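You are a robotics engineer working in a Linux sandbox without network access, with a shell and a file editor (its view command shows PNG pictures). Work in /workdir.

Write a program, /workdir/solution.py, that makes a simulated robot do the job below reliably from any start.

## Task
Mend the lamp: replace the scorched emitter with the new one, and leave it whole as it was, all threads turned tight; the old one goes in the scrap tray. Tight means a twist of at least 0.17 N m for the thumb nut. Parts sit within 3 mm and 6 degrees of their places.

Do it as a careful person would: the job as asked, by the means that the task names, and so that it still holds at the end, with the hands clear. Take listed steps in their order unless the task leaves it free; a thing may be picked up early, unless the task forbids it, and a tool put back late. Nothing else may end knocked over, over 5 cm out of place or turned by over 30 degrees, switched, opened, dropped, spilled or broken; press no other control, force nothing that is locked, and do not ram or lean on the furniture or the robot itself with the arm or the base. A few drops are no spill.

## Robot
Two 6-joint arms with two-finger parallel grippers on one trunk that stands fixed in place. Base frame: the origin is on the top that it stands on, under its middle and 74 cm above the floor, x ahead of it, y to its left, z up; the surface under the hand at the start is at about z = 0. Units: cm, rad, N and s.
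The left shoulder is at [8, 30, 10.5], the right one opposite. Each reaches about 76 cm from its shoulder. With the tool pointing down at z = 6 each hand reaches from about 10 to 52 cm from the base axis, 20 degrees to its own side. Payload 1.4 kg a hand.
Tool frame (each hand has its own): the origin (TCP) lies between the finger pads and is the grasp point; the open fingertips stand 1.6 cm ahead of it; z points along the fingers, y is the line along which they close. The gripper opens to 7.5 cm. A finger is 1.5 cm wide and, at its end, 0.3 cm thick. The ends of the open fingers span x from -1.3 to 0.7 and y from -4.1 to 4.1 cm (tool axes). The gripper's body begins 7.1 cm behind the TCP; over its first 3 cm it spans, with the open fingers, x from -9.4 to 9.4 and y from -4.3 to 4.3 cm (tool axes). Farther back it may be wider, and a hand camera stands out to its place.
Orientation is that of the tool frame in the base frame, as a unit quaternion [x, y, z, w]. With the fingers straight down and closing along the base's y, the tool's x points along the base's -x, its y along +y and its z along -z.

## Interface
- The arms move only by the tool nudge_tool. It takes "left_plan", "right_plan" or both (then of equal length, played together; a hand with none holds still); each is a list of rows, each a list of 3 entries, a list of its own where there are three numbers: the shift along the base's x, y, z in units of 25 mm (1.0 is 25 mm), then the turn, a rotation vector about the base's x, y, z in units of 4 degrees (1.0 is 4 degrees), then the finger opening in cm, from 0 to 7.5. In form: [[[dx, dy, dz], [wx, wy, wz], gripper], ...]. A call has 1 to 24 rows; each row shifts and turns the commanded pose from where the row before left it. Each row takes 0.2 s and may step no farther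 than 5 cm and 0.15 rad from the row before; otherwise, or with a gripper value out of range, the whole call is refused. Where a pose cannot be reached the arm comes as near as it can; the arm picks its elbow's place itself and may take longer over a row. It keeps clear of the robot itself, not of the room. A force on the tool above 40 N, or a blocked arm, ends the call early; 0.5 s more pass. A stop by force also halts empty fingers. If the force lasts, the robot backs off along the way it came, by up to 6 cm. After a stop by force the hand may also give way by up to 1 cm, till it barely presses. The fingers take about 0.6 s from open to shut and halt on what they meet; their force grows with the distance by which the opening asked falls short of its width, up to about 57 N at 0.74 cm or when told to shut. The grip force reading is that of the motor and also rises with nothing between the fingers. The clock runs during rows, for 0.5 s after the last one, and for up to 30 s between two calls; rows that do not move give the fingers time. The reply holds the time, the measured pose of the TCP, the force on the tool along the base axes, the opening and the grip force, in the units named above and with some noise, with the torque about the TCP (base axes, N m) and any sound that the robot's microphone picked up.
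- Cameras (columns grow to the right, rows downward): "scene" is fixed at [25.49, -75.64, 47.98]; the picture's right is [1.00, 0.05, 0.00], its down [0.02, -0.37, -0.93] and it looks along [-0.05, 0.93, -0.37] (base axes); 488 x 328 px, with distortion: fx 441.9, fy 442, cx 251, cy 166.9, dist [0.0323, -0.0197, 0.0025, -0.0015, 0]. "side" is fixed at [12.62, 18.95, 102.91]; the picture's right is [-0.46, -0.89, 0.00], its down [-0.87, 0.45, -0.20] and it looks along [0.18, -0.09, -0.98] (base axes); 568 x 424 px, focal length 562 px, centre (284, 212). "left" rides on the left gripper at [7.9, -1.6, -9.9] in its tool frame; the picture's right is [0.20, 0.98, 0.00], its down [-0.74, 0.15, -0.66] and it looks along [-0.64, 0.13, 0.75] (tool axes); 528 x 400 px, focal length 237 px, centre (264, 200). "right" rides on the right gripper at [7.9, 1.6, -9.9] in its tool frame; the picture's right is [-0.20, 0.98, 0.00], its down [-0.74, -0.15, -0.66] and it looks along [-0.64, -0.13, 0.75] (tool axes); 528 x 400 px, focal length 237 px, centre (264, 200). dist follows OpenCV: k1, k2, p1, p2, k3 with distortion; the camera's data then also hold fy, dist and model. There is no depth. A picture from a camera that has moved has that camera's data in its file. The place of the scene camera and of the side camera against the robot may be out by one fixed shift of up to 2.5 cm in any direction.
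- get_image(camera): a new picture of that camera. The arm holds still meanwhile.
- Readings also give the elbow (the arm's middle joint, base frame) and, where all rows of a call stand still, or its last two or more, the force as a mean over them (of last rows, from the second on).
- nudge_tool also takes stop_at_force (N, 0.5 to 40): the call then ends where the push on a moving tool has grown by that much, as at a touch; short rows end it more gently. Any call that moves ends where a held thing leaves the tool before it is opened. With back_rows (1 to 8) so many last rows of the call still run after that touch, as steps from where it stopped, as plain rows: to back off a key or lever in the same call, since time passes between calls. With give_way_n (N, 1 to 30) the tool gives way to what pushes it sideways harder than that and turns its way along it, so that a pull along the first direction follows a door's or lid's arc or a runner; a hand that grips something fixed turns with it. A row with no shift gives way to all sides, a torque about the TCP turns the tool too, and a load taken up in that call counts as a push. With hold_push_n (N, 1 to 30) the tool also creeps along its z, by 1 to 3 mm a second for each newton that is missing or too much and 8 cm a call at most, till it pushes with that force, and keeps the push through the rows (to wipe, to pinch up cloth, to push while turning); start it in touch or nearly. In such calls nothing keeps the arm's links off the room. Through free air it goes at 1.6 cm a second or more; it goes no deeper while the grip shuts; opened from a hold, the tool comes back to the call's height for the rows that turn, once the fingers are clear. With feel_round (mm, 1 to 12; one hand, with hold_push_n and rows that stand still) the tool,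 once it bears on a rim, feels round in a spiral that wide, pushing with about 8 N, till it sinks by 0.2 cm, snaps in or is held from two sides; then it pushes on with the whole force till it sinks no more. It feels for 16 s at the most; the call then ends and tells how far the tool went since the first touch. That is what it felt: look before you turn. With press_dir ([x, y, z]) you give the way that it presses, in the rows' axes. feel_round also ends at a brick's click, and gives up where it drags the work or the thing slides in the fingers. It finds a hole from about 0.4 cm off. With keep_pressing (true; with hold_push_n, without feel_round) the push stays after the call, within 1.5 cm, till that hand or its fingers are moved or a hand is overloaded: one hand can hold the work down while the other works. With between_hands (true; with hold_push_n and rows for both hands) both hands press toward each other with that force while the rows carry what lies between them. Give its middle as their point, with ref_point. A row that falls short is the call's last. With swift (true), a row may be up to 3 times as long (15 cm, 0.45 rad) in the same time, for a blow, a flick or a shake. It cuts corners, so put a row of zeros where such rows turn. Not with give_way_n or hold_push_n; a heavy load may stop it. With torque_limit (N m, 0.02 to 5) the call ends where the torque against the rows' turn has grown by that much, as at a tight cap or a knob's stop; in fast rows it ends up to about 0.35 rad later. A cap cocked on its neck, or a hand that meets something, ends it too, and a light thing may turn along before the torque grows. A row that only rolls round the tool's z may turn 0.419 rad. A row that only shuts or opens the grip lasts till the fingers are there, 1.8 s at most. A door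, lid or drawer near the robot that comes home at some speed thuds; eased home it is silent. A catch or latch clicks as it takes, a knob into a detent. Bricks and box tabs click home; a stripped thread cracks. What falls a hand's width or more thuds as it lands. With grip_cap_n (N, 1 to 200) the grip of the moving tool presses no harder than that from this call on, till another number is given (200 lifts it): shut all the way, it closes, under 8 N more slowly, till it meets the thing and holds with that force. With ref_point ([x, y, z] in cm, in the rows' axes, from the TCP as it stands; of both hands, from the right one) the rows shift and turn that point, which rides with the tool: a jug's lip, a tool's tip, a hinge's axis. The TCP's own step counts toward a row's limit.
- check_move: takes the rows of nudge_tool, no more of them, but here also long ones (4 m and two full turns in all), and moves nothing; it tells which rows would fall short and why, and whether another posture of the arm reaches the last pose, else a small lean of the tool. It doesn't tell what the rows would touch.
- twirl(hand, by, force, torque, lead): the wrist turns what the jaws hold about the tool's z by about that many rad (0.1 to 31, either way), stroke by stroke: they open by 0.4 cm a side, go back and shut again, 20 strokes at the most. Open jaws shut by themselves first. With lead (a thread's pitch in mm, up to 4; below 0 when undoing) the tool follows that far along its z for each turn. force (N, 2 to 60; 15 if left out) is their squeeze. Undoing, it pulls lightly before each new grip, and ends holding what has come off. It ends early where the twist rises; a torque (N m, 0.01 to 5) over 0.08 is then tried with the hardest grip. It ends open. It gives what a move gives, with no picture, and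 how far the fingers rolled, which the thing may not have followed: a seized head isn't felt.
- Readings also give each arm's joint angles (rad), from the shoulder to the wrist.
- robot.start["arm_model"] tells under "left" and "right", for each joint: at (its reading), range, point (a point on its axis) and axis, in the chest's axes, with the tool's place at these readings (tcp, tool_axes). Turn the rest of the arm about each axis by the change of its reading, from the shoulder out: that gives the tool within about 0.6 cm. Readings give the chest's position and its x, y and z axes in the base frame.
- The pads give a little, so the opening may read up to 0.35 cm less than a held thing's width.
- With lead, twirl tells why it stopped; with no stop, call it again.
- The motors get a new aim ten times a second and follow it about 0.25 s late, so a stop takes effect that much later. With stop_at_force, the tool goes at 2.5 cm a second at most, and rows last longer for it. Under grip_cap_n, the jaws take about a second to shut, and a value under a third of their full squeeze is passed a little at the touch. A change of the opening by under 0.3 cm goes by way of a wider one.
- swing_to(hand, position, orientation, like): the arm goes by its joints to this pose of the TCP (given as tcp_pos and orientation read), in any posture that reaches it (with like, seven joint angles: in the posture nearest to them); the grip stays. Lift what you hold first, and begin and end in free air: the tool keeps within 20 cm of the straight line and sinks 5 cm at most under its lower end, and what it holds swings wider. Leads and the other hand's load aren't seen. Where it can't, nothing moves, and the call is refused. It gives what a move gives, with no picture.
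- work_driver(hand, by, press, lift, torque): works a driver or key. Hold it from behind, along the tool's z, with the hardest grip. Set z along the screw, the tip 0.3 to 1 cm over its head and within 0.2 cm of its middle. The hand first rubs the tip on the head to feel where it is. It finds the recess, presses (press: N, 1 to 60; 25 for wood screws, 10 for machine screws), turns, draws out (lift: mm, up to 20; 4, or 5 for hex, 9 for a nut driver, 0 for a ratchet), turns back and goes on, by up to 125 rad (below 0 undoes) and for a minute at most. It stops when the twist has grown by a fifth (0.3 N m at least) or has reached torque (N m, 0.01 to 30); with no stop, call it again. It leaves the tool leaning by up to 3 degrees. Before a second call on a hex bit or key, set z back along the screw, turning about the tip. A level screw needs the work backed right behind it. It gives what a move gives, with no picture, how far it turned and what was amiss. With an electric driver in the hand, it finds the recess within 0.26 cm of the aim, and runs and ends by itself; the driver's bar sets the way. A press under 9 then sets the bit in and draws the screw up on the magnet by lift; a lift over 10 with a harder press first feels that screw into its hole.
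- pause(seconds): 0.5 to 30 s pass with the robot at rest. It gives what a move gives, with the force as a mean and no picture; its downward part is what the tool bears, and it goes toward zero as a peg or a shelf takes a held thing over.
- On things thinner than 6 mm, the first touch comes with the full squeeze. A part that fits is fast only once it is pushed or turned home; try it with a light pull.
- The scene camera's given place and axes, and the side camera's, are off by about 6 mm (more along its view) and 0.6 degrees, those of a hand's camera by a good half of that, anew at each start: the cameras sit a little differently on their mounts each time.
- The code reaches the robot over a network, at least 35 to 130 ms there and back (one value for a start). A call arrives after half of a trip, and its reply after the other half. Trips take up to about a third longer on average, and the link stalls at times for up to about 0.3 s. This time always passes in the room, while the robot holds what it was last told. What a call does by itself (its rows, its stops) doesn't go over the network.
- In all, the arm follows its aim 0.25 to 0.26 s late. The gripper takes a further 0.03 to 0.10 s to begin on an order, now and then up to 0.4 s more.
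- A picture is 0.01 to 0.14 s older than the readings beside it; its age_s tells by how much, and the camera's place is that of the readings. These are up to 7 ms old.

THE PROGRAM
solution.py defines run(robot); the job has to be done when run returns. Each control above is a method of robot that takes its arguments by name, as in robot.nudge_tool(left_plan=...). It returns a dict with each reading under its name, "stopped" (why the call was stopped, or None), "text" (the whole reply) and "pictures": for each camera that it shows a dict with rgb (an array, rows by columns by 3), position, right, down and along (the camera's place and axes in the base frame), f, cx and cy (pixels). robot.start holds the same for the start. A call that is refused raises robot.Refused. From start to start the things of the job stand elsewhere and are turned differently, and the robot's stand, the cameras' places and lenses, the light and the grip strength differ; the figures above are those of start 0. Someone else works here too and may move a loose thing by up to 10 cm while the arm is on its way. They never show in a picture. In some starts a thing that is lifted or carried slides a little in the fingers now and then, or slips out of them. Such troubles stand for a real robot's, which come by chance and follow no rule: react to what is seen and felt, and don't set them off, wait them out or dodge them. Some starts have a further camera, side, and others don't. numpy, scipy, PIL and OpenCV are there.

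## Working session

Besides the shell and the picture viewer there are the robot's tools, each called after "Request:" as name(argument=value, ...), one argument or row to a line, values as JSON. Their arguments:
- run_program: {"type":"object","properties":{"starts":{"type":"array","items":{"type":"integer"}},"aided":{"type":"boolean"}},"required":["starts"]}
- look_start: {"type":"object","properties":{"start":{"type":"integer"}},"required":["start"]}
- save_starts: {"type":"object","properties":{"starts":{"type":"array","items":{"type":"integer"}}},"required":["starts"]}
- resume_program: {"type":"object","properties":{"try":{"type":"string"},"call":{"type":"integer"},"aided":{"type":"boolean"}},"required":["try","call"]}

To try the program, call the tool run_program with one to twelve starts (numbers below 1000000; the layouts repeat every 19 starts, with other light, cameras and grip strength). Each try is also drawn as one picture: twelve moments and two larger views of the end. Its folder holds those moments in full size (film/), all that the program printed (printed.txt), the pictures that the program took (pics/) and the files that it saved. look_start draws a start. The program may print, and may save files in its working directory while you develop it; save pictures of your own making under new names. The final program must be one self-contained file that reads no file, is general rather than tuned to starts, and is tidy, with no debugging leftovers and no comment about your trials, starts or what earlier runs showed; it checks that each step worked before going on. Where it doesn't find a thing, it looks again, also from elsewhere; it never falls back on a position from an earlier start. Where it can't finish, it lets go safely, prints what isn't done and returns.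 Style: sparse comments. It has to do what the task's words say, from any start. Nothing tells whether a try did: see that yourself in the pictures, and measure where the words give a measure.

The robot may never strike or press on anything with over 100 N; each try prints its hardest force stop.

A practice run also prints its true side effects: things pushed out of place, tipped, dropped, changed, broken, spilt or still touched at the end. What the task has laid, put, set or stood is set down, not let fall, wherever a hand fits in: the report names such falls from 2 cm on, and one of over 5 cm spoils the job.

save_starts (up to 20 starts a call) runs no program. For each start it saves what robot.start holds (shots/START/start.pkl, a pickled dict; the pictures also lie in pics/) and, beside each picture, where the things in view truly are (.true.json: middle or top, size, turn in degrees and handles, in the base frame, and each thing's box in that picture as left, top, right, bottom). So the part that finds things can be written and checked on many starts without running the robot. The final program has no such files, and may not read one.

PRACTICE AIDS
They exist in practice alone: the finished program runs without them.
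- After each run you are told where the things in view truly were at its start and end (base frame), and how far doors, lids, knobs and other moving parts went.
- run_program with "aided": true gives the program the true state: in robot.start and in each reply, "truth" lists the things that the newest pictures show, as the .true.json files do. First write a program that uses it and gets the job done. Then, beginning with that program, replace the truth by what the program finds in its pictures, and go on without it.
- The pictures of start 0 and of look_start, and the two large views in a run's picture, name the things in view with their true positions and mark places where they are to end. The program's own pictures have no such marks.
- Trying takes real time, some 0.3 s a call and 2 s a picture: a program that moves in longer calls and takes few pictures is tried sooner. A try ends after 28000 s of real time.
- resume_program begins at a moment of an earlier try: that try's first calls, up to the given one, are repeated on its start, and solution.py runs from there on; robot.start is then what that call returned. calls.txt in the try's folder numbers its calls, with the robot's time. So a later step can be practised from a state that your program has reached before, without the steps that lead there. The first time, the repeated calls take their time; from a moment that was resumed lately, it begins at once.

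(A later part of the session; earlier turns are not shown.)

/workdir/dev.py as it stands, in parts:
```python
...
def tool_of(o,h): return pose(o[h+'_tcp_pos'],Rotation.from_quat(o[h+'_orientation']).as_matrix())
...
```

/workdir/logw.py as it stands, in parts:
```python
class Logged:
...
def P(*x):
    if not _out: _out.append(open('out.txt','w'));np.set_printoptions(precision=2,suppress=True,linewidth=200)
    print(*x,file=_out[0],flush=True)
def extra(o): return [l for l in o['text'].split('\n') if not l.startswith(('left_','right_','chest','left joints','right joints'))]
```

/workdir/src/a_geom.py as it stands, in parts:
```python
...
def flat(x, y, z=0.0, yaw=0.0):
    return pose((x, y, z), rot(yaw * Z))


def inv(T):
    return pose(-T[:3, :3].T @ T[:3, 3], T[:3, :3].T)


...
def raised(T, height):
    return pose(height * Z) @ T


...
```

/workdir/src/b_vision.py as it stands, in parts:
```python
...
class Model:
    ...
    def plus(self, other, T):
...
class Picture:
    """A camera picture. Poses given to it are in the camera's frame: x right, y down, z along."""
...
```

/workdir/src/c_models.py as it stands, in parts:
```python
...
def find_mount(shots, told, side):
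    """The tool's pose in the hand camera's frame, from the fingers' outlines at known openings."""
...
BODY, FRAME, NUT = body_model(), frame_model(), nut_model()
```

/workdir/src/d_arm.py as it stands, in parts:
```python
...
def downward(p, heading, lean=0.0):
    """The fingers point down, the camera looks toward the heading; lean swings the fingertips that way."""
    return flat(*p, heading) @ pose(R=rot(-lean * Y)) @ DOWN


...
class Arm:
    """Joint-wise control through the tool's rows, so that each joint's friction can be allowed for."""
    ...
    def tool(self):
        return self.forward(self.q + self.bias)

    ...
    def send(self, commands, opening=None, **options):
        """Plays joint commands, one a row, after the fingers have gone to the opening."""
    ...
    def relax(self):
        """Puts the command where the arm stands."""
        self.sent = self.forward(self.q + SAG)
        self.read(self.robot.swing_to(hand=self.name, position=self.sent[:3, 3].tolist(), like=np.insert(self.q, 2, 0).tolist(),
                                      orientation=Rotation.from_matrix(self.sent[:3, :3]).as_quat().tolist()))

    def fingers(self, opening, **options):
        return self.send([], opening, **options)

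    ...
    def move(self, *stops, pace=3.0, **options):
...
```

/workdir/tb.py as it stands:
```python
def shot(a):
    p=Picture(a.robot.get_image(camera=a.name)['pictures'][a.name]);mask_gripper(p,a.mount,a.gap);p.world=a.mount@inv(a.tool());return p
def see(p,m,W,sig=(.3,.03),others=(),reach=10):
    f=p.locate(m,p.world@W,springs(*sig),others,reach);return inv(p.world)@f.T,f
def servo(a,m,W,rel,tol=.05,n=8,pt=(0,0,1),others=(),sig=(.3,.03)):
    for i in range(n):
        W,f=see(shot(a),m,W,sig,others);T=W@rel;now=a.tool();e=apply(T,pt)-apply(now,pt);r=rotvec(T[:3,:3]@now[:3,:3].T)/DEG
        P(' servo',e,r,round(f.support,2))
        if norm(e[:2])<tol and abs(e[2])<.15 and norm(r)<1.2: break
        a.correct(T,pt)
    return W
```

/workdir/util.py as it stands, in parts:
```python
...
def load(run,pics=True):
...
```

```bash
cd /workdir; cat build.sh logw.py tb.py body.py util.py dev.py tile.py summ.py z5.py
```

```text
#!/bin/bash
# build.sh body.py : sources + logger + test body
cd /workdir; cat src/*.py logw.py $1 > solution.py

class Logged:
    def __init__(s,r):
        s._r=r;s.start=r.start;s.Refused=r.Refused;s.f=open('log.pkl','wb');s._w('start',{},r.start)
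    def _w(s,n,k,o):
        import pickle
        o=dict(o);o['pictures']={c:{**p,'rgb':cv2.imencode('.png',p['rgb'])[1].tobytes()} for c,p in o.get('pictures',{}).items()}
        pickle.dump((n,k,o),s.f);s.f.flush()
    def __getattr__(s,n):
        def f(**k):
            o=getattr(s._r,n)(**k);s._w(n,k,o);return o
        return f
_out=[]
def P(*x):
    if not _out: _out.append(open('out.txt','w'));np.set_printoptions(precision=2,suppress=True,linewidth=200)
    print(*x,file=_out[0],flush=True)
def extra(o): return [l for l in o['text'].split('\n') if not l.startswith(('left_','right_','chest','left joints','right joints'))]
def shot(a):
    p=Picture(a.robot.get_image(camera=a.name)['pictures'][a.name]);mask_gripper(p,a.mount,a.gap);p.world=a.mount@inv(a.tool());return p
def see(p,m,W,sig=(.3,.03),others=(),reach=10):
    f=p.locate(m,p.world@W,springs(*sig),others,reach);return inv(p.world)@f.T,f
def servo(a,m,W,rel,tol=.05,n=8,pt=(0,0,1),others=(),sig=(.3,.03)):
    for i in range(n):
        W,f=see(shot(a),m,W,sig,others);T=W@rel;now=a.tool();e=apply(T,pt)-apply(now,pt);r=rotvec(T[:3,:3]@now[:3,:3].T)/DEG
        P(' servo',e,r,round(f.support,2))
        if norm(e[:2])<tol and abs(e[2])<.15 and norm(r)<1.2: break
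        a.correct(T,pt)
    return W
def run(robot):
    robot=Logged(robot);a=Arm(robot,'left')
    def tr(n): return [(t['centre'],t['yaw'],t['tilt']) for t in a.reply['truth'] if t['name']==n]
    a.mount=find_mount([(Picture(robot.start['pictures']['left']),a.gap)],a.mount,1).T
    W=flat(33.8,19.5);M=BODY.plus(FRAME,flat(0,0,6.2))
    a.opening=3.6
    a.move(raised(a.tool(),2),downward((33.8,22.9,13),-.3))
    W,f=see(shot(a),M,W,(1,.1),reach=25)
    for y,spot in ((3.4,(26,32)),(-3.4,(25,10))):
        z=9.15;h0,h1=-1.75,1.25
        oth=lambda p:[(NUT,p.world@W@flat(0,s,7.2)) for s in (3.4,-3.4)]
        a.move(W@downward((0,y,12),h0),W@downward((0,y,11),h0),opening=3.6);W=servo(a,M,W,downward((0,y,11),h0),.15)
        a.move(W@downward((0,y,z),h0),pace=1)
        for k in range(25):
            p=shot(a);W,f=see(p,M,W,others=oth(p));N,g=see(p,NUT,W@flat(0,y,z-1.95),((.01,.01,.2),.002))
            P(k,'t',a.reply['time_s'],'tool',(inv(W)@a.tool())[:3,3]-[0,y,0],'nut',(inv(W)@N)[:3,3],round(g.support,2),tr('thumb nut')[:2])
            z=(inv(W)@N)[2,3]+1.95
            if norm((inv(W)@a.tool())[:3,3]-[0,y,z])>.15: a.correct(W@downward((0,y,z),h0),(0,0,1))
            def arc(h0,h1,z0,z1,n):
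                q=a.q;out=[]
                for h,zz in np.linspace((h0,z0),(h1,z1),n+1)[1:]: q=a.solve(W@downward((0,y,zz),h),q);out.append(q)
                return out
            a.follow(arc(h0,h1,z,z+.05,12),opening=1.7,swift=True);t0=inv(W)@a.tool();g0=a.gap,a.reply['left_grasp_force']
            q0=a.q;a.follow([a.solve(raised(a.tool(),.5),a.q)]);t1=inv(W)@a.tool()
            P('    end',t0[:3,3]-[0,y,0],round(heading_of(t0),2),g0,'pull',t1[:3,3]-t0[:3,3],a.reply['left_force'],extra(a.reply))
            if t1[2,3]-t0[2,3]>.3: break
            a.send([q0]);a.follow(arc(h1,h0,z+.05,z+.05,10),opening=3.6,swift=True)
        shot(a);a.move(W@downward((0,y,13),h1),pace=1.5);shot(a)
        a.move(downward((*spot,12),0),downward((*spot,3),0));shot(a)
        a.move(downward((*spot,1.7),0),pace=.4);P('down',a.tool()[:3,3],a.reply['left_force'])
        a.send([a.q]);a.move(downward((*spot,5),0),opening=4);shot(a);a.move(downward((*spot,12),0))
import pickle,glob,cv2,numpy as np
from scipy.spatial.transform import Rotation as Rot
np.set_printoptions(precision=3,suppress=True,linewidth=200)
def load(run,pics=True):
    d=glob.glob(f'/workdir/runs/{int(run):03d}_*')[0] if str(run).isdigit() else run
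    f=open(glob.glob(d+'/**/log.pkl',recursive=True)[0],'rb');L=[]
    while True:
        try:n,k,o=pickle.load(f)
        except EOFError:break
        if pics:
            for p in o.get('pictures',{}).values(): p['rgb']=cv2.imdecode(np.frombuffer(p['rgb'],np.uint8),1)
        L.append((n,k,o))
    return L
class Kin:
    def __init__(s,start,h):
        m=start['arm_model'][h];ix=[0,1,3,4,5,6];s.ix=ix
        c=np.array([0,0,10.5])
        s.at=np.array(m['at'])[ix];s.pt=np.array(m['point'])[ix]+c;s.ax=np.array(m['axis'])[ix];s.ax/=np.linalg.norm(s.ax,axis=1)[:,None]
        s.rng=np.array(m['range'])[ix];s.p=np.array(m['tcp'])+c;s.R=Rot.from_matrix(np.array(m['tool_axes']).T).as_matrix()
    def fk(s,q,jac=False):
        R=np.eye(3);t=np.zeros(3);A=[];P=[]
        for i in range(6):
            A.append(R@s.ax[i]);P.append(R@s.pt[i]+t)
            Ri=Rot.from_rotvec(s.ax[i]*(q[i]-s.at[i])).as_matrix()
            t=t+R@(s.pt[i]-Ri@s.pt[i]);R=R@Ri
        p=R@s.p+t
        if jac: A=np.array(A);return p,R@s.R,np.vstack([np.cross(A,p-np.array(P)).T,A.T])
        return p,R@s.R
    def ik(s,p,R,q):
        q=np.array(q,float)
        for i in range(50):
            a,B,J=s.fk(q,True);e=np.r_[p-a,Rot.from_matrix(R@B.T).as_rotvec()]
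            if abs(e).max()<1e-6:break
            d=np.linalg.solve(J,e);q+=d/max(1,abs(d).max()/0.3)
        return q
import glob,os
from util import *
for _f in sorted(glob.glob('/workdir/src/*.py')): exec(compile(open(_f).read(),_f,'exec'))
def overlay(pic,items,sc=3,crop=None,pad=15,label=''):
    im=cv2.resize(np.clip(pic.rgb,0,255).astype(np.uint8)[...,::-1],None,fx=sc,fy=sc,interpolation=cv2.INTER_CUBIC);U=[]
    cols=[(0,0,255),(0,255,0),(255,0,255),(0,255,255),(255,255,0)]
    for i,(m,T,*oth) in enumerate(items):
        rows,keep=pic.visible(m,T,*oth);uv=pic.project(apply(T,rows[keep,:3]));U.append(uv)
        for u in uv: cv2.circle(im,tuple(np.round(((u+0.5)*sc-0.5)*16).astype(int)),14,cols[i%5],-1,cv2.LINE_AA,4)
    if crop is not None:
        U=np.vstack(U) if U else np.zeros((0,2))
        if len(crop)==2:
            c=(U.min(0)+U.max(0))/2 if len(U) else pic.size/2
            a=np.clip(c-np.array(crop)/2,0,pic.size-np.array(crop)).astype(int);crop=[*a,*(a+crop)]
        im=im[int(crop[1]*sc):int(crop[1]*sc)+int((crop[3]-crop[1])*sc),int(crop[0]*sc):int(crop[0]*sc)+int((crop[2]-crop[0])*sc)].copy()
    cv2.putText(im,label,(3,14),0,0.5,(0,255,255),1)
    return im
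def sheet(ims,cols,name='/workdir/pics/o.png'):
    ims=list(ims)
    while len(ims)%cols: ims.append(ims[0]*0)
    cv2.imwrite(name,np.vstack([np.hstack(ims[i:i+cols]) for i in range(0,len(ims),cols)]))
def tool_of(o,h): return pose(o[h+'_tcp_pos'],Rotation.from_quat(o[h+'_orientation']).as_matrix())
def bundle(build,par,sig,views,blurs=(2,1.5,1,1,.7,.7,.5,.5,.5)):
    """views: dicts with pic,T,prior,K,arg,others"""
    names=list(par);x=np.array([par[n] for n in names],float);x0=x.copy();S=np.diag([1/sig.get(n,sig['*'])**2 for n in names])
    for blur in blurs:
        A=S.copy();b=-S@(x-x0);keepv=[];cache={}
        for v in views:
            for pic,arg,oth in v['s']:
                if arg not in cache: cache[arg]=[build(dict(zip(names,x+d)),arg) for d in np.vstack([0*x,1e-3*np.eye(len(x))])]
            f=refine([(p,cache[a][0],o) for p,a,o in v['s']],v['T'],v['prior'],v['K'],(blur,));T=v['T']=f.T;v['fit']=f
            if f.support<v.get('min',0.1): continue
            acc=[]
            for pic,arg,oth in v['s']:
                ms=cache[arg];rows,keep=pic.visible(ms[0],T,oth);rows=rows[keep]
                if len(rows)<8: continue
                uv,n=pic.normals(rows,T);where,merit=pic.crossings(uv,n,np.ceil(2+2*blur))
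                bel=merit*np.exp(-.5*(where/blur)**2);sh=bel/(bel.sum(1,keepdims=True)+.15)*rows[:,6:]/blur**2
                eye=inv(T)[:3,3]
                acc.append((sh.sum(1,keepdims=True),(sh*where).sum(1),pic.jacobian(rows,T,n),np.array([((pic.project(apply(T,m.samples(eye)[keep,:3]))-uv)*n).sum(1)/1e-3 for m in ms[1:]]).T))
            w,r,J,G=[np.concatenate(z) for z in zip(*acc)]
            H=np.linalg.inv(J.T@(J*w)+v['K']);C=G.T@(J*w)
            A+=G.T@(G*w)-C@H@C.T;b+=G.T@r-C@H@(J.T@r-v['K']@twist_of(inv(v['prior'])@T));keepv.append((v,H@C.T))
        d=np.linalg.solve(A,b);x+=d
        for v,M in keepv: v['T']=v['T']@step(-M@d)
    sd=np.sqrt(np.diag(np.linalg.inv(A)))
    print(' '.join(f'{n}={a:.3f}({s:.3f})' for n,a,s in zip(names,x,sd)))
    return dict(zip(names,x))
def nominal(h):
    s=1 if h=='left' else -1
    return pose((7.9,-1.65*s,-10.0),Rotation.from_matrix(np.array([[.2*s,.98,0],[-.74,.152*s,-.657],[-.642,.132*s,.754]]).T).as_matrix())
import cv2,numpy as np,sys,os
# tile.py out cols scale [crop x0,y0,x1,y1] files...
out,cols,sc=sys.argv[1],int(sys.argv[2]),float(sys.argv[3]);fs=sys.argv[4:]
crop=None
if ',' in fs[0]: crop=[int(v) for v in fs[0].split(',')];fs=fs[1:]
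ims=[]
for f in fs:
    im=cv2.imread(f)
    if crop: im=im[crop[1]:crop[3],crop[0]:crop[2]]
    im=cv2.resize(im,None,fx=sc,fy=sc,interpolation=cv2.INTER_CUBIC if sc>=1 else cv2.INTER_AREA)
    if ims: im=cv2.resize(im,ims[0].shape[1::-1])
    p=f.split('/');cv2.putText(im,(p[-3][-9:]+'/' if len(p)>2 else '')+p[-1][:-4],(3,14),0,0.45,(0,255,255),1)
    ims.append(im)
while len(ims)%cols: ims.append(ims[0]*0)
cv2.imwrite(out,np.vstack([np.hstack(ims[i:i+cols]) for i in range(0,len(ims),cols)]))
import json,glob,pickle,sys
def truth(s):
    th={}
    for f in glob.glob(f'/workdir/shots/{s}/pics/*.true.json'):
        for t in json.load(open(f))['things']:
            th[(t['name'],tuple(t.get('centre',t.get('top'))))]=t
    return list(th.values())
if __name__=='__main__':
  for s in sorted(int(p.split('/')[1]) for p in glob.glob('shots/*')):
    if len(sys.argv)>1 and s<int(sys.argv[1]): continue
    th=truth(s)
    st=pickle.load(open(f'shots/{s}/start.pkl','rb'))
    o=f'{s} {"S" if "side" in st["pictures"] else "-"}'
    for n in ['window frame','new emitter','scrap tray','leaflet']:
        for t in th:
            if t['name']==n and t['centre'][1]>-55: o+=f" | {n[:6]} {t['centre'][0]},{t['centre'][1]} y{t['yaw']:.0f}"
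    print(o)
from dev import *
par=dict(px=4,py=7.5,pz=.8,cx=3.05,cy=6.6,cz=1.05,cr=.42,ch=.17,sx=2.8,sy=4.8,sz=5,ly=3.15,l0=4.2,l1=4.8,lx=2.81,fx=2.2,fy=4.6,f0=6.2,f1=7.2,wr=1.5,ny=3.4,nr=1.2,n0=7.7,n1=8.7,nh=.3)
def build(p,a):
    globals().update(p);m=Model()
    m.rectangle(px,py,pz,24,36).block(px,py,0,pz)
    for x,y in itertools.product((-cx,cx),(-cy,cy)): m.circle(x,y,cz,cr,10).circle(x,y,cz,ch,6)
    m.rectangle(sx,sy,sz,16,24).uprights(sx,sy,pz,sz,8).block(sx,sy,pz,sz)
    for s in (-1,1):
        m.line((-sx,s*sy,pz),(sx,s*sy,pz),16).line((-lx,s*ly,l0),(-lx,s*ly,l1),3)
        m.circle(0,s*ny,n1,nr,36).circle(0,s*ny,n0,nr,36).circle(0,s*ny,n1,nh,12).rod((0,s*ny,n0),(0,s*ny,n1),nr,4)
    m.line((-lx,-ly,l0),(-lx,ly,l0),14).line((-lx,-ly,l1),(-lx,ly,l1),14)
    m.rectangle(fx,fy,f1,16,30).rectangle(fx,fy,f0,16,30).uprights(fx,fy,f0,f1,3).block(fx,fy,f0,f1).circle(0,0,f1,wr,36)
    return m
V=[];W=flat(33.8,19.5)
for run,ids in ((6,[0]+list(range(4,15))),):
    L=load(run);st=L[0][2];p0=Picture(st['pictures']['left'])
    mount=find_mount([(p0,7.5)],inv(p0.told)@tool_of(st,'left'),1).T
    I=[(Picture(o['pictures']['left']),tool_of(L[i-1][2],'left'),L[i-1][2]['left_joint angles']) for i,(n,k,o) in enumerate(L) if n=='get_image']
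    for i in ids:
        p,tool,q=I[i];mask_gripper(p,mount,7.5);T=mount@inv(tool)@W
        f=p.locate(build(par,0),T,springs(1,.1),reach=25)
        f=p.refine(build(par,0),f.T,T,springs(1,.1),(),(4,3,2))
        V.append(dict(s=[(p,0,())],T=f.T,prior=T,K=springs(1,.1),tool=tool,mount=mount,q=q))
par=bundle(build,par,{'*':.2,'f1':.0001,'ny':.0001},V)
for v in V:
    true=W@inv(v['T'])@v['mount'];print(true[:3,3]-v['tool'][:3,3],rotvec(true[:3,:3]@v['tool'][:3,:3].T)/DEG,round(v['fit'].support,2),v['q'])
sheet([overlay(V[i]['s'][0][0],[(build(par,0),V[i]['T'])],2.5,[200,190]) for i in (2,3,5,10,11,7)],3)
```

```bash
cd /workdir; tail -30 runs/012_start106/calls.txt | cut -c1-200; ls runs/012_start106 ; tail -30 $(find runs/012* -name out.txt) | cut -c1-250
```

```text
286 528.5 s nudge_tool
287 528.6 s get_image
288 530.0 s nudge_tool
289 533.9 s nudge_tool
290 535.1 s nudge_tool
291 535.9 s nudge_tool
292 539.4 s nudge_tool
293 539.5 s get_image
294 540.9 s nudge_tool
295 544.9 s nudge_tool
296 546.1 s nudge_tool
297 547.0 s nudge_tool
298 550.5 s nudge_tool
299 550.6 s get_image
300 552.1 s nudge_tool
301 555.9 s nudge_tool
302 557.2 s nudge_tool
303 558.0 s nudge_tool
304 561.5 s nudge_tool
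305 561.6 s get_image
306 567.1 s nudge_tool
307 568.3 s nudge_tool
308 568.5 s get_image
309 572.6 s nudge_tool
310 572.7 s get_image
311 574.4 s nudge_tool
312 575.2 s nudge_tool
313 576.9 s nudge_tool
314 577.0 s get_image
315 578.6 s nudge_tool
calls.txt
film
film.png
log.pkl
out.txt
pics
printed.txt
solution.py
    end [0.14 0.13 9.8 ] 1.23 (2.27, 53.3) pull [-0.04  0.05  0.04] [-1.4, -1.3, -7.3] ['time_s: 407.2']
11 t 411.5 tool [ 0.08 -0.06  9.69] nut [-0.01 -3.4   7.75] 0.67 [([33.8, 22.9, 8.5], -121.0, 0), ([33.8, 16.1, 8.5], -13.0, 0)]
    end [0.16 0.12 9.83] 1.23 (2.27, 53.3) pull [-0.05  0.02  0.05] [-0.4, -0.6, -6.0] ['time_s: 416.9']
12 t 421.3 tool [-0.03 -0.18  9.64] nut [ 0.   -3.4   7.79] 0.63 [([33.8, 22.9, 8.5], -121.0, 0), ([33.8, 16.1, 8.5], 157.0, 0)]
    end [0.22 0.06 9.91] 1.25 (2.24, 47.8) pull [-0.15 -0.01  0.22] [-1.2, 0.0, -3.7] ['time_s: 427.9']
13 t 432.3 tool [ 0.01 -0.07  9.7 ] nut [ 0.01 -3.4   7.85] 0.65 [([33.8, 22.9, 8.5], -121.0, 0), ([33.8, 16.1, 8.5], -29.0, 0)]
    end [0.17 0.15 9.93] 1.25 (2.24, 47.0) pull [-0.05  0.01  0.11] [-0.9, 0.6, -3.5] ['time_s: 437.6']
14 t 442.0 tool [ 0.07 -0.04  9.75] nut [ 0.01 -3.4   7.86] 0.65 [([33.8, 22.9, 8.5], -121.0, 0), ([33.8, 16.1, 8.5], 143.0, 0)]
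    end [0.16 0.12 9.92] 1.24 (2.27, 53.1) pull [-0.09  0.03  0.1 ] [-1.1, -0.2, -3.8] ['time_s: 447.4']
15 t 451.7 tool [ 0.14 -0.16  9.83] nut [-0.02 -3.4   7.84] 0.63 [([33.8, 22.9, 8.5], -121.0, 0), ([33.8, 16.1, 8.5], -45.0, 0)]
    end [ 0.15  0.08 10.02] 1.25 (2.27, 53.6) pull [-0.13 -0.03  0.05] [0.1, -0.1, -1.0] ['time_s: 458.3']
16 t 462.8 tool [ 0.15 -0.1   9.89] nut [ 0.   -3.4   7.86] 0.62 [([33.8, 22.9, 8.5], -121.0, 0), ([33.8, 16.1, 8.5], 126.0, 0)]
    end [ 0.16  0.03 10.06] 1.25 (2.24, 47.4) pull [-0.1   0.03  0.11] [-0.2, -0.2, -1.5] ['time_s: 469.4']
17 t 473.7 tool [ 0.11 -0.15  9.85] nut [-0.03 -3.4   7.83] 0.61 [([33.8, 22.9, 8.5], -121.0, 0), ([33.8, 16.1, 8.5], -63.0, 0)]
    end [ 0.15 -0.   10.01] 1.25 (2.27, 53.1) pull [-0.09  0.02  0.15] [-1.1, 0.0, -3.3] ['time_s: 480.3']
18 t 484.6 tool [ 0.07 -0.17  9.85] nut [-0.01 -3.4   7.84] 0.61 [([33.8, 22.9, 8.5], -121.0, 0), ([33.8, 16.1, 8.5], 109.0, 0)]
    end [ 0.15  0.06 10.09] 1.25 (2.27, 54.1) pull [-0.04  0.01  0.15] [-0.4, 0.4, -3.1] ['time_s: 491.3']
19 t 495.6 tool [ 0.02 -0.12  9.67] nut [-0.02 -3.4   7.83] 0.63 [([33.8, 22.9, 8.5], -121.0, 0), ([33.8, 16.1, 8.5], -79.0, 0)]
    end [0.17 0.03 9.86] 1.25 (2.24, 47.7) pull [0.   0.02 0.29] [-1.0, 0.1, -2.5] ['time_s: 502.2']
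20 t 506.5 tool [ 0.07 -0.23  9.76] nut [ 0.01 -3.4   7.85] 0.61 [([33.8, 22.9, 8.5], -121.0, 0), ([33.8, 16.1, 8.5], 89.0, 0)]
    end [ 0.17 -0.05 10.05] 1.25 (2.24, 52.8) pull [-0.09  0.02  0.17] [-0.8, -0.2, -2.8] ['time_s: 513.2']
21 t 517.5 tool [ 0.15 -0.16  9.71] nut [ 0.   -3.4   7.86] 0.62 [([33.8, 22.9, 8.5], -121.0, 0), ([33.8, 16.1, 8.5], -100.0, 0)]
    end [0.18 0.07 9.85] 1.25 (2.27, 52.7) pull [-0.1  -0.01  0.17] [-1.2, 0.1, -1.3] ['time_s: 524.1']
22 t 528.5 tool [ 0.13 -0.22  9.76] nut [ 0.01 -3.4   7.87] 0.62 [([33.8, 22.9, 8.5], -121.0, 0), ([33.8, 16.1, 8.5], 73.0, 0)]
    end [ 0.19 -0.02  9.98] 1.25 (2.24, 53.6) pull [-0.06 -0.08  0.15] [-1.2, 1.3, -2.6] ['time_s: 535.1']
23 t 539.4 tool [ 0.15 -0.17  9.78] nut [ 0.01 -3.4   7.87] 0.63 [([33.8, 22.9, 8.5], -121.0, 0), ([33.8, 16.1, 8.5], -117.0, 0)]
    end [ 0.14 -0.05 10.01] 1.25 (2.24, 47.5) pull [-0.15 -0.02  0.02] [-0.3, 0.3, -1.2] ['time_s: 546.1']
24 t 550.5 tool [ 0.18 -0.16  9.77] nut [ 0.01 -3.4   7.87] 0.61 [([33.8, 22.9, 8.5], -121.0, 0), ([33.8, 16.1, 8.5], 55.0, 0)]
    end [ 0.22 -0.05  9.99] 1.25 (2.27, 53.7) pull [-0.1   0.03  0.05] [0.5, 0.0, -1.8] ['time_s: 557.2']
down [25.13  9.73  1.8 ] [0.9, -1.1, 5.1]
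```

View /workdir/runs/012_start106/film.png

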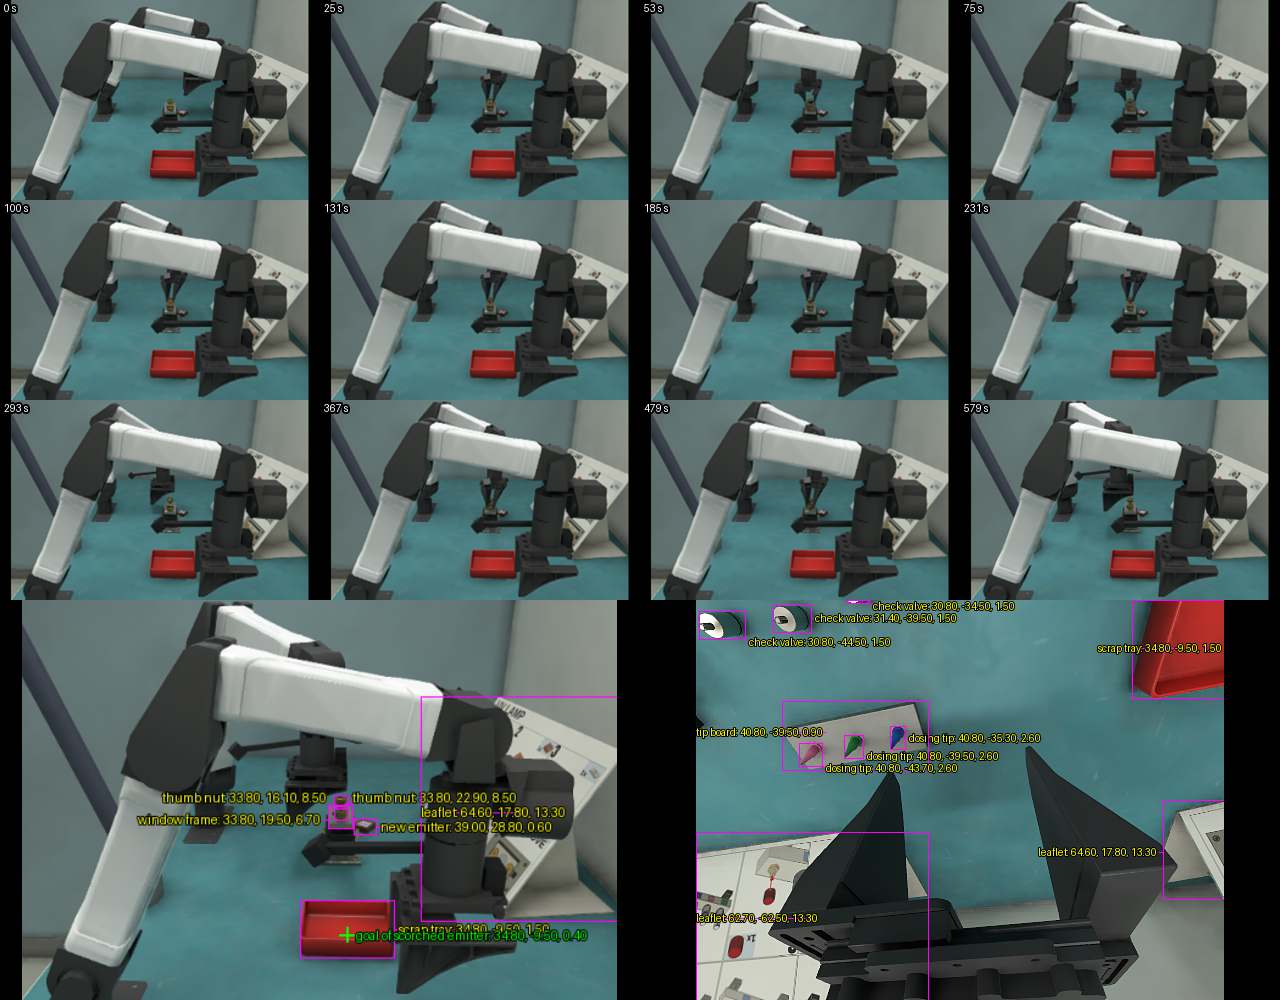

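```bash
cd /workdir; python3 - <<'E'
from dev import *
L=load(12);st=L[0][2]
print(st['arm_model'])
p0=Picture(st['pictures']['left'])
m=find_mount([(p0,7.5)],inv(p0.told)@tool_of(st,'left'),1).T
print(m.round(5).tolist())
print([t for t in L[-1][2]['truth']])
E
```

```text
{'left': {'at': [0.0096, 0.43895, 0.0, 1.34006, 1.372, 1.55806, 0.0171], 'range': [[-2.58309, 3.01942], [-1.53589, 2.05949], [0.0, 0.0], [0.03491, 3.05433], [-1.53589, 1.53589], [0.03491, 3.10669], [-2.05949, 2.05949]], 'point': [[6.0, 30.0, -4.09], [8.0, 29.98, 0.0], [8.0, 29.98, 0.0], [19.22, 29.87, 23.9], [44.43, 29.63, 24.71], [48.31, 29.59, 17.27], [44.33, 29.59, 13.78]], 'axis': [[0.0, 0.0, -1.0], [0.0096, 1.0, 0.0], [0.0, 0.0, 0.0], [0.0096, 1.0, 0.0], [0.0096, 1.0, 0.0], [0.9999, -0.0096, -0.0095], [0.0096, 0.0127, 0.9999]], 'slides': [False, False, False, False, False, False, False], 'tcp': [39.8, 29.39, 0.72], 'tool_axes': [[-0.9999, -0.0075, 0.0097], [-0.0076, 0.9999, -0.0127], [-0.0096, -0.0127, -0.9999]]}, 'right': {'at': [0.00838, 0.45064, 0.0, 1.2898, 1.42122, 1.55928, 0.01745], 'range': [[-2.58309, 3.01942], [-1.53589, 2.05949], [0.0, 0.0], [0.03491, 3.05433], [-1.53589, 1.53589], [0.03491, 3.10669], [-2.05949, 2.05949]], 'point': [[6.0, -30.0, -4.09], [8.0, -29.98, 0.0], [8.0, -29.98, 0.0], [19.5, -29.88, 23.77], [44.66, -29.67, 25.54], [48.46, -29.65, 18.06], [44.44, -29.64, 14.61]], 'axis': [[0.0, 0.0, 1.0], [-0.0084, 1.0, 0.0], [0.0, 0.0, 0.0], [-0.0084, 1.0, 0.0], [-0.0084, 1.0, 0.0], [-0.9998, -0.0084, 0.0202], [-0.0203, 0.0114, -0.9997]], 'slides': [False, False, False, False, False, False, False], 'tcp': [39.77, -29.45, 1.61], 'tool_axes': [[-0.9998, 0.0092, 0.0204], [0.0094, 0.9999, 0.0112], [-0.0203, 0.0114, -0.9997]]}}
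[[0.20754, 0.97822, 0.00367, -0.01592], [-0.73326, 0.15806, -0.66132, -0.61583], [-0.6475, 0.13456, 0.75009, 12.86297], [0.0, 0.0, 0.0, 1.0]]
[{'name': 'new emitter', 'centre': [39.0, 28.8, 0.6], 'size': [4.0, 3.6, 1.2], 'yaw': 58.0, 'tilt': 0, 'foot_top_z': [0.0, 1.2]}, {'name': 'window frame', 'centre': [33.8, 19.5, 6.7], 'size': [9.2, 4.4, 1.0], 'yaw': -90.0, 'tilt': 0, 'foot_top_z': [6.2, 7.2]}, {'name': 'thumb nut', 'centre': [33.8, 22.9, 8.5], 'size': [2.4, 2.4, 1.5], 'yaw': -121.0, 'tilt': 0, 'foot_top_z': [7.8, 9.3]}, {'name': 'thumb nut', 'centre': [33.8, 16.1, 8.5], 'size': [2.4, 2.4, 1.5], 'yaw': -132.0, 'tilt': 0, 'foot_top_z': [7.8, 9.3]}, {'name': 'scorched emitter', 'centre': [33.8, 19.5, 5.6], 'size': [4.0, 3.6, 1.2], 'yaw': -90.0, 'tilt': 0, 'foot_top_z': [5.0, 6.2]}, {'name': 'lamp scrap', 'top': [34.8, -9.5, 0.4], 'size': [9.4, 12.4], 'yaw': -90.0}, {'name': 'dosing tip', 'centre': [40.8, -35.3, 2.6], 'size': [1.1, 1.1, 3.2], 'yaw': -90.0, 'tilt': 0, 'foot_top_z': [1.0, 4.2]}, {'name': 'dosing tip', 'centre': [40.8, -39.5, 2.6], 'size': [1.1, 1.1, 3.2], 'yaw': -90.0, 'tilt': 0, 'foot_top_z': [1.0, 4.2]}, {'name': 'check valve', 'centre': [30.8, -34.5, 1.5], 'size': [1.4, 1.4, 3.0], 'yaw': -90.0, 'tilt': 0, 'foot_top_z': [0.0, 3.0]}, {'name': 'tip board', 'centre': [40.8, -39.5, 0.9], 'size': [12.8, 4.4, 1.7], 'yaw': -90.0, 'tilt': 0, 'foot_top_z': [0.0, 1.7]}, {'name': 'check valve', 'centre': [31.4, -39.5, 1.5], 'size': [1.4, 1.4, 3.0], 'yaw': -90.0, 'tilt': 0, 'foot_top_z': [0.0, 3.0]}, {'name': 'dosing tip', 'centre': [40.8, -43.7, 2.6], 'size': [1.1, 1.1, 3.2], 'yaw': -90.0, 'tilt': 0, 'foot_top_z': [1.0, 4.2]}, {'name': 'check valve', 'centre': [30.8, -44.5, 1.5], 'size': [1.4, 1.4, 3.0], 'yaw': -90.0, 'tilt': 0, 'foot_top_z': [0.0, 3.0]}, {'name':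 'scrap tray', 'centre': [34.8, -9.5, 1.5], 'size': [10.0, 13.0, 3.0], 'yaw': -90.0, 'tilt': 0, 'foot_top_z': [0.0, 3.0]}, {'name': 'leaflet', 'centre': [64.6, 17.8, 13.3], 'size': [42.0, 19.3, 26.5], 'yaw': -82.0, 'tilt': 0, 'foot_top_z': [0.0, 26.5]}, {'name': 'leaflet', 'centre': [62.7, -62.5, 13.3], 'size': [42.0, 19.3, 26.5], 'yaw': -90.0, 'tilt': 0, 'foot_top_z': [0.0, 26.5]}]
```

```bash
cd /workdir; python3 - <<'E'
from dev import *
L=load(12);st=L[0][2]
p0=Picture(st['pictures']['left'])
m=find_mount([(p0,7.5)],inv(p0.told)@tool_of(st,'left'),1).T
open('r106.py','w').write(f"""
def resume(robot):
    st=dict(robot.start);P(list(st))
    robot=Logged(robot)
    st['arm_model']={st['arm_model']!r};st['chest position']={st['chest position']!r}
    st['pictures']=robot.get_image(camera='left')['pictures'];robot.start=st
    a=Arm(robot,'left');a.mount=np.array({m.tolist()!r});a.relax()
    return robot,a
""")
E
cat > body.py <<'E'
def run(robot):
    robot,a=resume(robot)
    def tr(n): return [(t['centre'],t['yaw'],t['tilt']) for t in a.reply['truth'] if t['name']==n]
    def rep(s,n): P(s,'t',a.reply['time_s'],a.tool()[:3,3],a.gap,a.reply['left_force'],tr(n),extra(a.reply)[1:])
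    W=flat(33.8,19.5);M=BODY.plus(FRAME,flat(0,0,6.2))
    a.opening=3.6
    a.move(downward((33.8,22.9,13),-.3))
    W,f=see(shot(a),M,W,(1,.1),reach=25)
    for y,spot in ((3.4,(26,32)),(-3.4,(26,26))):
        h=0
        a.move(W@downward((0,y,13),h),W@downward((0,y,11.6),h),opening=3.6);W=servo(a,M,W,downward((0,y,11.6),h),.1)
        a.move(W@downward((0,y,9.8),h),pace=1);shot(a)
        a.fingers(1.7);rep('grip','thumb nut');shot(a)
        a.move(raised(a.tool(),1.2),pace=.5);rep('lift','thumb nut');shot(a)
        a.move(W@downward((0,y,13),h),pace=1.5);rep('lift','thumb nut');shot(a)
        a.move(downward((*spot,13),0),downward((*spot,3.2),0));shot(a);rep('over','thumb nut')
        for z in (2.6,2.3,2.0,1.7): a.move(downward((*spot,z),0),pace=.3);rep('down','thumb nut')
        shot(a);a.send([a.q]);a.move(downward((*spot,5),0),opening=4);shot(a);rep('up','thumb nut');a.move(downward((*spot,13),0))
    def tour():
        for x,y,z,h in ((0,0,11,0),(0,0,10,-1.57),(-3,0,10,0),(3,0,10,0),(0,3,10,1.2),(0,-3,10,-1.57),(3,3,10,.8)):
            a.move(W@downward((x,y,z),h),opening=7.5);shot(a)
    tour()
    h=-np.pi/2
    a.move(W@downward((0,0,10),h),opening=5.6);W=servo(a,M,W,downward((0,0,10),h),.1)
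    a.move(W@downward((0,0,7.6),h),pace=1);shot(a)
    a.fingers(3.7);rep('grip','window frame');shot(a)
    for z in (8.4,9.2,10,12): a.move(W@downward((0,0,z),h),pace=.5);rep('lift','window frame');shot(a)
    spot=(22,17)
    a.move(downward((*spot,12),h),downward((*spot,2.8),h));shot(a);rep('over','window frame')
    for z in (2.2,1.9,1.6,1.3): a.move(downward((*spot,z),h),pace=.3);rep('down','window frame')
    shot(a);a.send([a.q]);a.move(downward((*spot,5),h),opening=6);shot(a);rep('up','window frame');a.move(downward((*spot,12),h))
    tour()
    a.move(W@downward((0,0,9.5),h),opening=5);W=servo(a,BODY,W,downward((0,0,9.5),h),.1)
    a.move(W@downward((0,0,6.85),h),pace=1);shot(a);rep('at','scorched emitter')
    a.fingers(2.9);rep('grip','scorched emitter');shot(a)
    for z in (7.6,8.4,10,12): a.move(W@downward((0,0,z),h),pace=.5);rep('lift','scorched emitter');shot(a)
    spot=(30,4)
    a.move(downward((*spot,12),h),downward((*spot,2.8),h));shot(a);rep('over','scorched emitter')
    for z in (2.2,1.9,1.6): a.move(downward((*spot,z),h),pace=.3);rep('down','scorched emitter')
    shot(a);a.send([a.q]);a.move(downward((*spot,5),h),opening=6);shot(a);rep('up','scorched emitter');a.move(downward((*spot,12),h))
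    tour()
    a.move(W@downward((0,0,12),0))
E
cat tb.py r106.py body.py > b2.py; ./build.sh b2.py
```

```text
(no output)
```

Request:
resume_program(
  try="012_start106",
  call=315,
  aided=true,
)

```text
start 106: the program ran to its end; ended at 789 s after 152 calls; force stops 0; side effects: none; picture: runs/013_start106/film.png
truly, at the start (base frame, cm): new emitter middle [39.0, 28.8, 0.6], turned 58.0 degrees; window frame middle [33.8, 19.5, 6.7], turned -90.0 degrees; thumb nut middle [33.8, 22.9, 7.9], turned -90.0 degrees; thumb nut middle [33.8, 16.1, 7.9], turned -90.0 degrees; scorched emitter middle [33.8, 19.5, 5.6], turned -90.0 degrees; lamp scrap top [34.8, -9.5, 0.4], turned -90.0 degrees; dosing tip middle [40.8, -35.3, 2.6], turned -90.0 degrees; dosing tip middle [40.8, -39.5, 2.6], turned -90.0 degrees; check valve middle [30.8, -34.5, 1.5], turned -90.0 degrees; tip board middle [40.8, -39.5, 0.9], turned -90.0 degrees; check valve middle [31.4, -39.5, 1.5], turned -90.0 degrees; dosing tip middle [40.8, -43.7, 2.6], turned -90.0 degrees; check valve middle [30.8, -44.5, 1.5], turned -90.0 degrees; scrap tray middle [34.8, -9.5, 1.5], turned -90.0 degrees; leaflet middle [64.6, 17.8, 13.3], turned -82.0 degrees; leaflet middle [62.7, -62.5, 13.3], turned -90.0 degrees
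truly, at the end (base frame, cm): new emitter middle [39.0, 28.8, 0.6], turned 58.0 degrees; window frame middle [22.3, 17.4, 0.5], turned -91.0 degrees; thumb nut middle [26.1, 32.2, 0.8], turned -120.0 degrees; thumb nut middle [25.5, 26.3, 0.8], turned -136.0 degrees; scorched emitter middle [29.5, 4.9, 0.6], turned -92.0 degrees; lamp scrap top [34.8, -9.5, 0.4], turned -90.0 degrees; dosing tip middle [40.8, -35.3, 2.6], turned -90.0 degrees; dosing tip middle [40.8, -39.5, 2.6], turned -90.0 degrees; check valve middle [30.8, -34.5, 1.5], turned -90.0 degrees; tip board middle [40.8, -39.5, 0.9], turned -90.0 degrees; check valve middle [31.4, -39.5, 1.5], turned -90.0 degrees; dosing tip middle [40.8, -43.7, 2.6], turned -90.0 degrees; check valve middle [30.8, -44.5, 1.5], turned -90.0 degrees; scrap tray middle [34.8, -9.5, 1.5], turned -90.0 degrees; leaflet middle [64.6, 17.8, 13.3], turned -82.0 degrees; leaflet middle [62.7, -62.5, 13.3], turned -90.0 degrees
```

```bash
cd /workdir; cat runs/013*/out.txt | cut -c1-220; ls runs/013*/pics | head -100 | tr '\n' ' '
```

```text
['stopped', 'text', 'time_s', 'left_tcp_pos', 'left_orientation', 'left_force', 'left_mean force', 'left_torque', 'left_finger_gap', 'left_grasp_force', 'left_joint angles', 'left_elbow', 'right_tcp_pos', 'right_orientat
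 servo [0.01 0.08 0.01] [ 0.17 -0.2   0.13] 0.78
grip t 587.8 [33.91 22.78  9.82] 2.27 [0.6, 0.0, 2.4] [([33.8, 22.9, 8.5], -120.0, 0), ([33.8, 16.1, 8.5], -132.0, 0)] []
lift t 589.8 [33.87 22.8  10.97] 2.27 [-1.3, -0.6, -3.6] [([33.8, 22.9, 9.7], -120.0, 0), ([33.8, 16.1, 8.5], -132.0, 0)] []
lift t 591.4 [33.65 22.84 12.99] 2.27 [-0.6, -0.3, -2.6] [([33.7, 22.9, 11.6], -120.0, 0), ([33.8, 16.1, 8.5], -132.0, 0)] []
over t 594.2 [26.05 32.18  3.07] 2.27 [0.3, -1.2, 1.2] [([26.0, 32.2, 1.8], -120.0, 2), ([33.8, 16.1, 8.5], -132.0, 0)] []
down t 595.8 [26.03 32.    2.45] 2.27 [0.1, 0.9, 1.5] [([26.0, 32.2, 1.3], -120.0, 2), ([33.8, 16.1, 8.5], -132.0, 0)] []
down t 597.0 [26.15 32.04  2.22] 2.27 [3.3, 1.5, -0.1] [([26.1, 32.2, 1.0], -120.0, 2), ([33.8, 16.1, 8.5], -132.0, 0)] []
down t 598.2 [26.13 31.98  2.  ] 2.27 [0.9, 0.6, 2.2] [([26.1, 32.2, 0.8], -120.0, 1), ([33.8, 16.1, 8.5], -132.0, 0)] []
down t 599.7 [26.15 32.09  1.95] 2.27 [0.6, -0.6, 7.1] [([26.1, 32.2, 0.8], -120.0, 1), ([33.8, 16.1, 8.5], -132.0, 0)] []
up t 602.4 [26.15 32.01  5.32] 3.99 [-0.4, -0.3, -1.3] [([26.1, 32.2, 0.8], -120.0, 0), ([33.8, 16.1, 8.5], -132.0, 0)] []
 servo [-0.08  0.22 -0.44] [0.19 0.62 0.26] 0.81
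 servo [-0.09 -0.07  0.02] [ 0.18  0.02 -0.46] 0.82
 servo [ 0.    0.04 -0.01] [ 0.74 -0.24  0.05] 0.82
grip t 612.8 [33.59 15.73  9.79] 2.24 [1.1, 0.7, 4.6] [([26.1, 32.2, 0.8], -120.0, 0), ([33.8, 16.1, 8.5], -133.0, 0)] []
lift t 614.6 [33.32 15.86 10.55] 2.24 [-0.3, 0.6, -2.5] [([26.1, 32.2, 0.8], -120.0, 0), ([33.6, 16.2, 9.2], -133.0, 1)] []
lift t 616.2 [33.43 15.82 12.8 ] 2.24 [-1.9, -0.3, -2.3] [([26.1, 32.2, 0.8], -120.0, 0), ([33.6, 16.0, 11.5], -133.0, 1)] []
over t 619.3 [25.42 26.2   3.4 ] 2.24 [0.0, -1.2, 4.9] [([26.1, 32.2, 0.8], -120.0, 0), ([25.4, 26.4, 2.3], -134.0, 4)] []
down t 621.3 [25.38 26.08  3.36] 2.24 [-2.7, 1.7, 11.6] [([26.1, 32.2, 0.8], -120.0, 0), ([25.4, 26.4, 2.3], -134.0, 4)] []
down t 623.3 [25.41 26.14  3.29] 2.24 [-3.7, 1.3, 13.2] [([26.1, 32.2, 0.8], -120.0, 0), ([25.5, 26.4, 2.2], -134.0, 3)] []
down t 625.4 [25.43 26.03  3.2 ] 2.24 [-3.0, 1.9, 14.6] [([26.1, 32.2, 0.8], -120.0, 0), ([25.5, 26.3, 2.1], -134.0, 3)] []
down t 627.6 [25.52 26.09  3.13] 2.24 [-3.7, 2.6, 17.3] [([26.1, 32.2, 0.8], -120.0, 0), ([25.6, 26.3, 2.0], -134.0, 2)] []
up t 630.3 [26.03 26.07  5.33] 4.03 [-0.3, -0.1, -1.2] [([26.1, 32.2, 0.8], -120.0, 0), ([25.3, 26.5, 1.0], -136.0, 23)] []
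 servo [-0.08  0.09 -0.17] [ 0.5   0.85 -0.25] 0.78
 servo [0.1  0.   0.03] [-0.16 -0.3   0.09] 0.79
grip t 670.6 [33.73 19.09  7.57] 4.34 [1.1, -0.8, 4.8] [([33.9, 19.4, 6.7], -90.0, 0)] []
lift t 672.2 [33.59 19.23  8.19] 4.3 [-1.6, 1.1, -2.5] [([33.7, 19.5, 7.2], -90.0, 1)] []
lift t 673.8 [33.56 19.25  8.96] 4.3 [-0.8, -0.4, -2.7] [([33.7, 19.5, 8.0], -90.0, 1)] []
lift t 675.7 [33.63 19.22  9.94] 4.3 [0.9, -0.2, -2.7] [([33.8, 19.5, 9.0], -90.0, 0)] []
lift t 677.9 [33.57 19.35 11.64] 4.3 [-0.9, 0.0, -3.1] [([33.7, 19.5, 10.7], -90.0, 1)] []
over t 680.7 [21.89 16.91  2.72] 4.3 [0.4, 0.4, 1.4] [([22.3, 17.4, 1.8], -91.0, 2)] []
down t 682.3 [22.03 16.94  2.14] 4.3 [0.4, -0.7, -0.4] [([22.3, 17.4, 1.2], -91.0, 2)] []
down t 683.6 [21.97 16.83  2.03] 4.3 [1.2, -0.3, 1.4] [([22.4, 17.3, 1.1], -91.0, 2)] []
down t 685.0 [21.98 16.93  1.58] 4.3 [-0.2, -0.1, 3.6] [([22.3, 17.4, 0.7], -91.0, 2)] []
down t 686.2 [21.97 16.88  1.58] 4.3 [0.8, 0.1, 6.1] [([22.3, 17.4, 0.7], -91.0, 2)] []
up t 689.1 [22.18 17.11  5.29] 6.02 [-0.3, 0.6, -1.9] [([22.3, 17.4, 0.5], -91.0, 0)] []
 servo [-0.14  0.16 -0.18] [-0.59 -0.64 -0.23] 0.87
 servo [-0.06  0.13 -0.05] [0.17 0.26 0.2 ] 0.87
 servo [-0.01 -0.03 -0.08] [-0.33  0.19 -0.06] 0.88
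at t 732.1 [33.67 19.2   6.86] 5.0 [0.5, -0.5, 1.0] [([33.8, 19.5, 5.6], -90.0, 0)] []
grip t 733.8 [33.71 19.18  6.86] 3.57 [-0.2, 0.0, 4.9] [([33.8, 19.5, 5.6], -90.0, 0)] []
lift t 735.4 [33.59 19.3   7.16] 3.57 [0.0, -1.5, -5.0] [([33.8, 19.5, 5.8], -90.0, 0)] []
lift t 737.2 [33.39 19.43  8.  ] 3.57 [-0.7, -1.2, -4.1] [([33.5, 19.7, 6.6], -90.0, 1)] []
lift t 739.2 [33.44 19.47  9.6 ] 3.57 [-0.2, -0.1, -4.2] [([33.5, 19.7, 8.2], -90.0, 1)] []
lift t 741.4 [33.36 19.52 11.67] 3.57 [-0.7, -1.3, -3.5] [([33.5, 19.7, 10.3], -90.0, 1)] []
over t 746.2 [29.75  3.8   3.15] 2.87 [-0.8, 0.2, -0.9] [([29.5, 4.9, 0.6], -92.0, 0)] []
down t 748.2 [29.93  3.73  2.91] 2.87 [-0.2, -2.3, 8.3] [([29.5, 4.9, 0.6], -92.0, 0)] []
down t 750.0 [29.9   3.77  2.86] 2.87 [0.5, -2.5, 10.6] [([29.5, 4.9, 0.6], -92.0, 0)] []
down t 752.1 [29.89  3.77  2.86] 2.87 [-0.3, -3.6, 11.4] [([29.5, 4.9, 0.6], -92.0, 0)] []
up t 754.7 [29.96  4.11  4.93] 5.98 [-0.2, -0.3, -1.3] [([29.5, 4.9, 0.6], -92.0, 0)] []
363_left.json 363_left.png 366_left.json 366_left.png 368_left.json 368_left.png 370_left.json 370_left.png 372_left.json 372_left.png 374_left.json 374_left.png 376_left.json 376_left.png 378_left.json 378_left.png 384_left.json 384_left.png 387_left.json 387_left.png 390_left.json 390_left.png 392_left.json 392_left.png 394_left.json 394_left.png 396_left.json 396_left.png 398_left.json 398_left.png 400_left.json 400_left.png 402_left.json 402_left.png 404_left.json 404_left.png 409_left.json 409_left.png 413_left.json 413_left.png 416_left.json 416_left.png 418_left.json 418_left.png 420_left.json 420_left.png 422_left.json 422_left.png 424_left.json 424_left.png 427_left.json 427_left.png 429_left.json 429_left.png 432_left.json 432_left.png 434_left.json 434_left.png 436_left.json 436_left.png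 438_left.json 438_left.png 440_left.json 440_left.png 442_left.json 442_left.png 444_left.json 444_left.png 446_left.json 446_left.png 448_left.json 448_left.png 453_left.json 453_left.png 456_left.json 456_left.png 459_left.json 459_left.png 461_left.json 461_left.png 464_left.json 464_left.png 466_left.json 466_left.png 468_left.json 468_left.png 471_left.json 471_left.png 473_left.json 473_left.png 475_left.json 475_left.png 477_left.json 477_left.png 479_left.json 479_left.png 481_left.json 481_left.png 483_left.json 483_left.png 
```

```bash
cd /workdir; python3 - <<'E'
from dev import *
L=load(13)
print(list(L[0][2]))
for i,(n,k,o) in enumerate(L):
    if o.get('stopped') or n=='swing_to': print(i,n,o.get('stopped'),o['time_s'],o['left_tcp_pos'],o['left_finger_gap'],o['left_force'],[l for l in o['text'].split('\n') if not l.startswith(('left_','right_','chest'))],[(t['centre'],t['yaw'],t['tilt']) for t in o['truth'] if t['name']=='scorched emitter'])
I=[(i,o['pictures']['left']['rgb']) for i,(n,k,o) in enumerate(L) if n=='get_image']
import os
os.makedirs('pics/r13',exist_ok=True)
for i,im in I: cv2.imwrite(f'pics/r13/{i:03d}.png',im[...,::-1])
print([i for i,_ in I])
E
cat runs/013*/printed.txt | head; python3 tile.py pics/o.png 6 0.5 pics/r13/*.png
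```

```text
['stopped', 'text', 'time_s', 'left_tcp_pos', 'left_orientation', 'left_force', 'left_mean force', 'left_torque', 'left_finger_gap', 'left_grasp_force', 'left_joint angles', 'left_elbow', 'right_tcp_pos', 'right_orientation', 'right_force', 'right_mean force', 'right_torque', 'right_finger_gap', 'right_grasp_force', 'right_joint angles', 'right_elbow', "left joints allow a turn about the tool's z of", 'chest position', 'chest axes', 'truth', 'pictures', 'arm_model']
2 swing_to None 579.7 [25.1, 9.98, 11.95] 3.95 [-0.2, -0.4, -0.1] ['time_s: 579.7'] [([33.8, 19.5, 5.6], -90.0, 0)]
126 nudge_tool stopped in row 12 (left hand): the held thing left the tool; the commanded pose is now the measured one 745.3 [29.73, 3.85, 3.16] 2.87 [-1.0, -0.2, -1.0] ['time_s: 745.3', "left joints allow a turn about the tool's z of: [1.396, -2.793]", 'stopped in row 12 (left hand): the held thing left the tool; the commanded pose is now the measured one'] [([29.5, 4.9, 0.6], -92.0, 0)]
127 swing_to None 746.2 [29.74, 3.86, 3.18] 2.87 [-0.8, 0.2, -0.9] ['time_s: 746.2'] [([29.5, 4.9, 0.6], -92.0, 0)]
[1, 4, 6, 8, 10, 12, 14, 16, 21, 24, 27, 29, 31, 33, 35, 37, 39, 41, 46, 49, 52, 54, 56, 58, 60, 63, 65, 67, 69, 71, 73, 75, 77, 79, 81, 83, 88, 91, 94, 96, 98, 100, 102, 105, 107, 109, 111, 113, 115, 117, 119, 121, 123, 125, 128, 132, 135, 138, 140, 142, 144, 146, 149, 151]
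```

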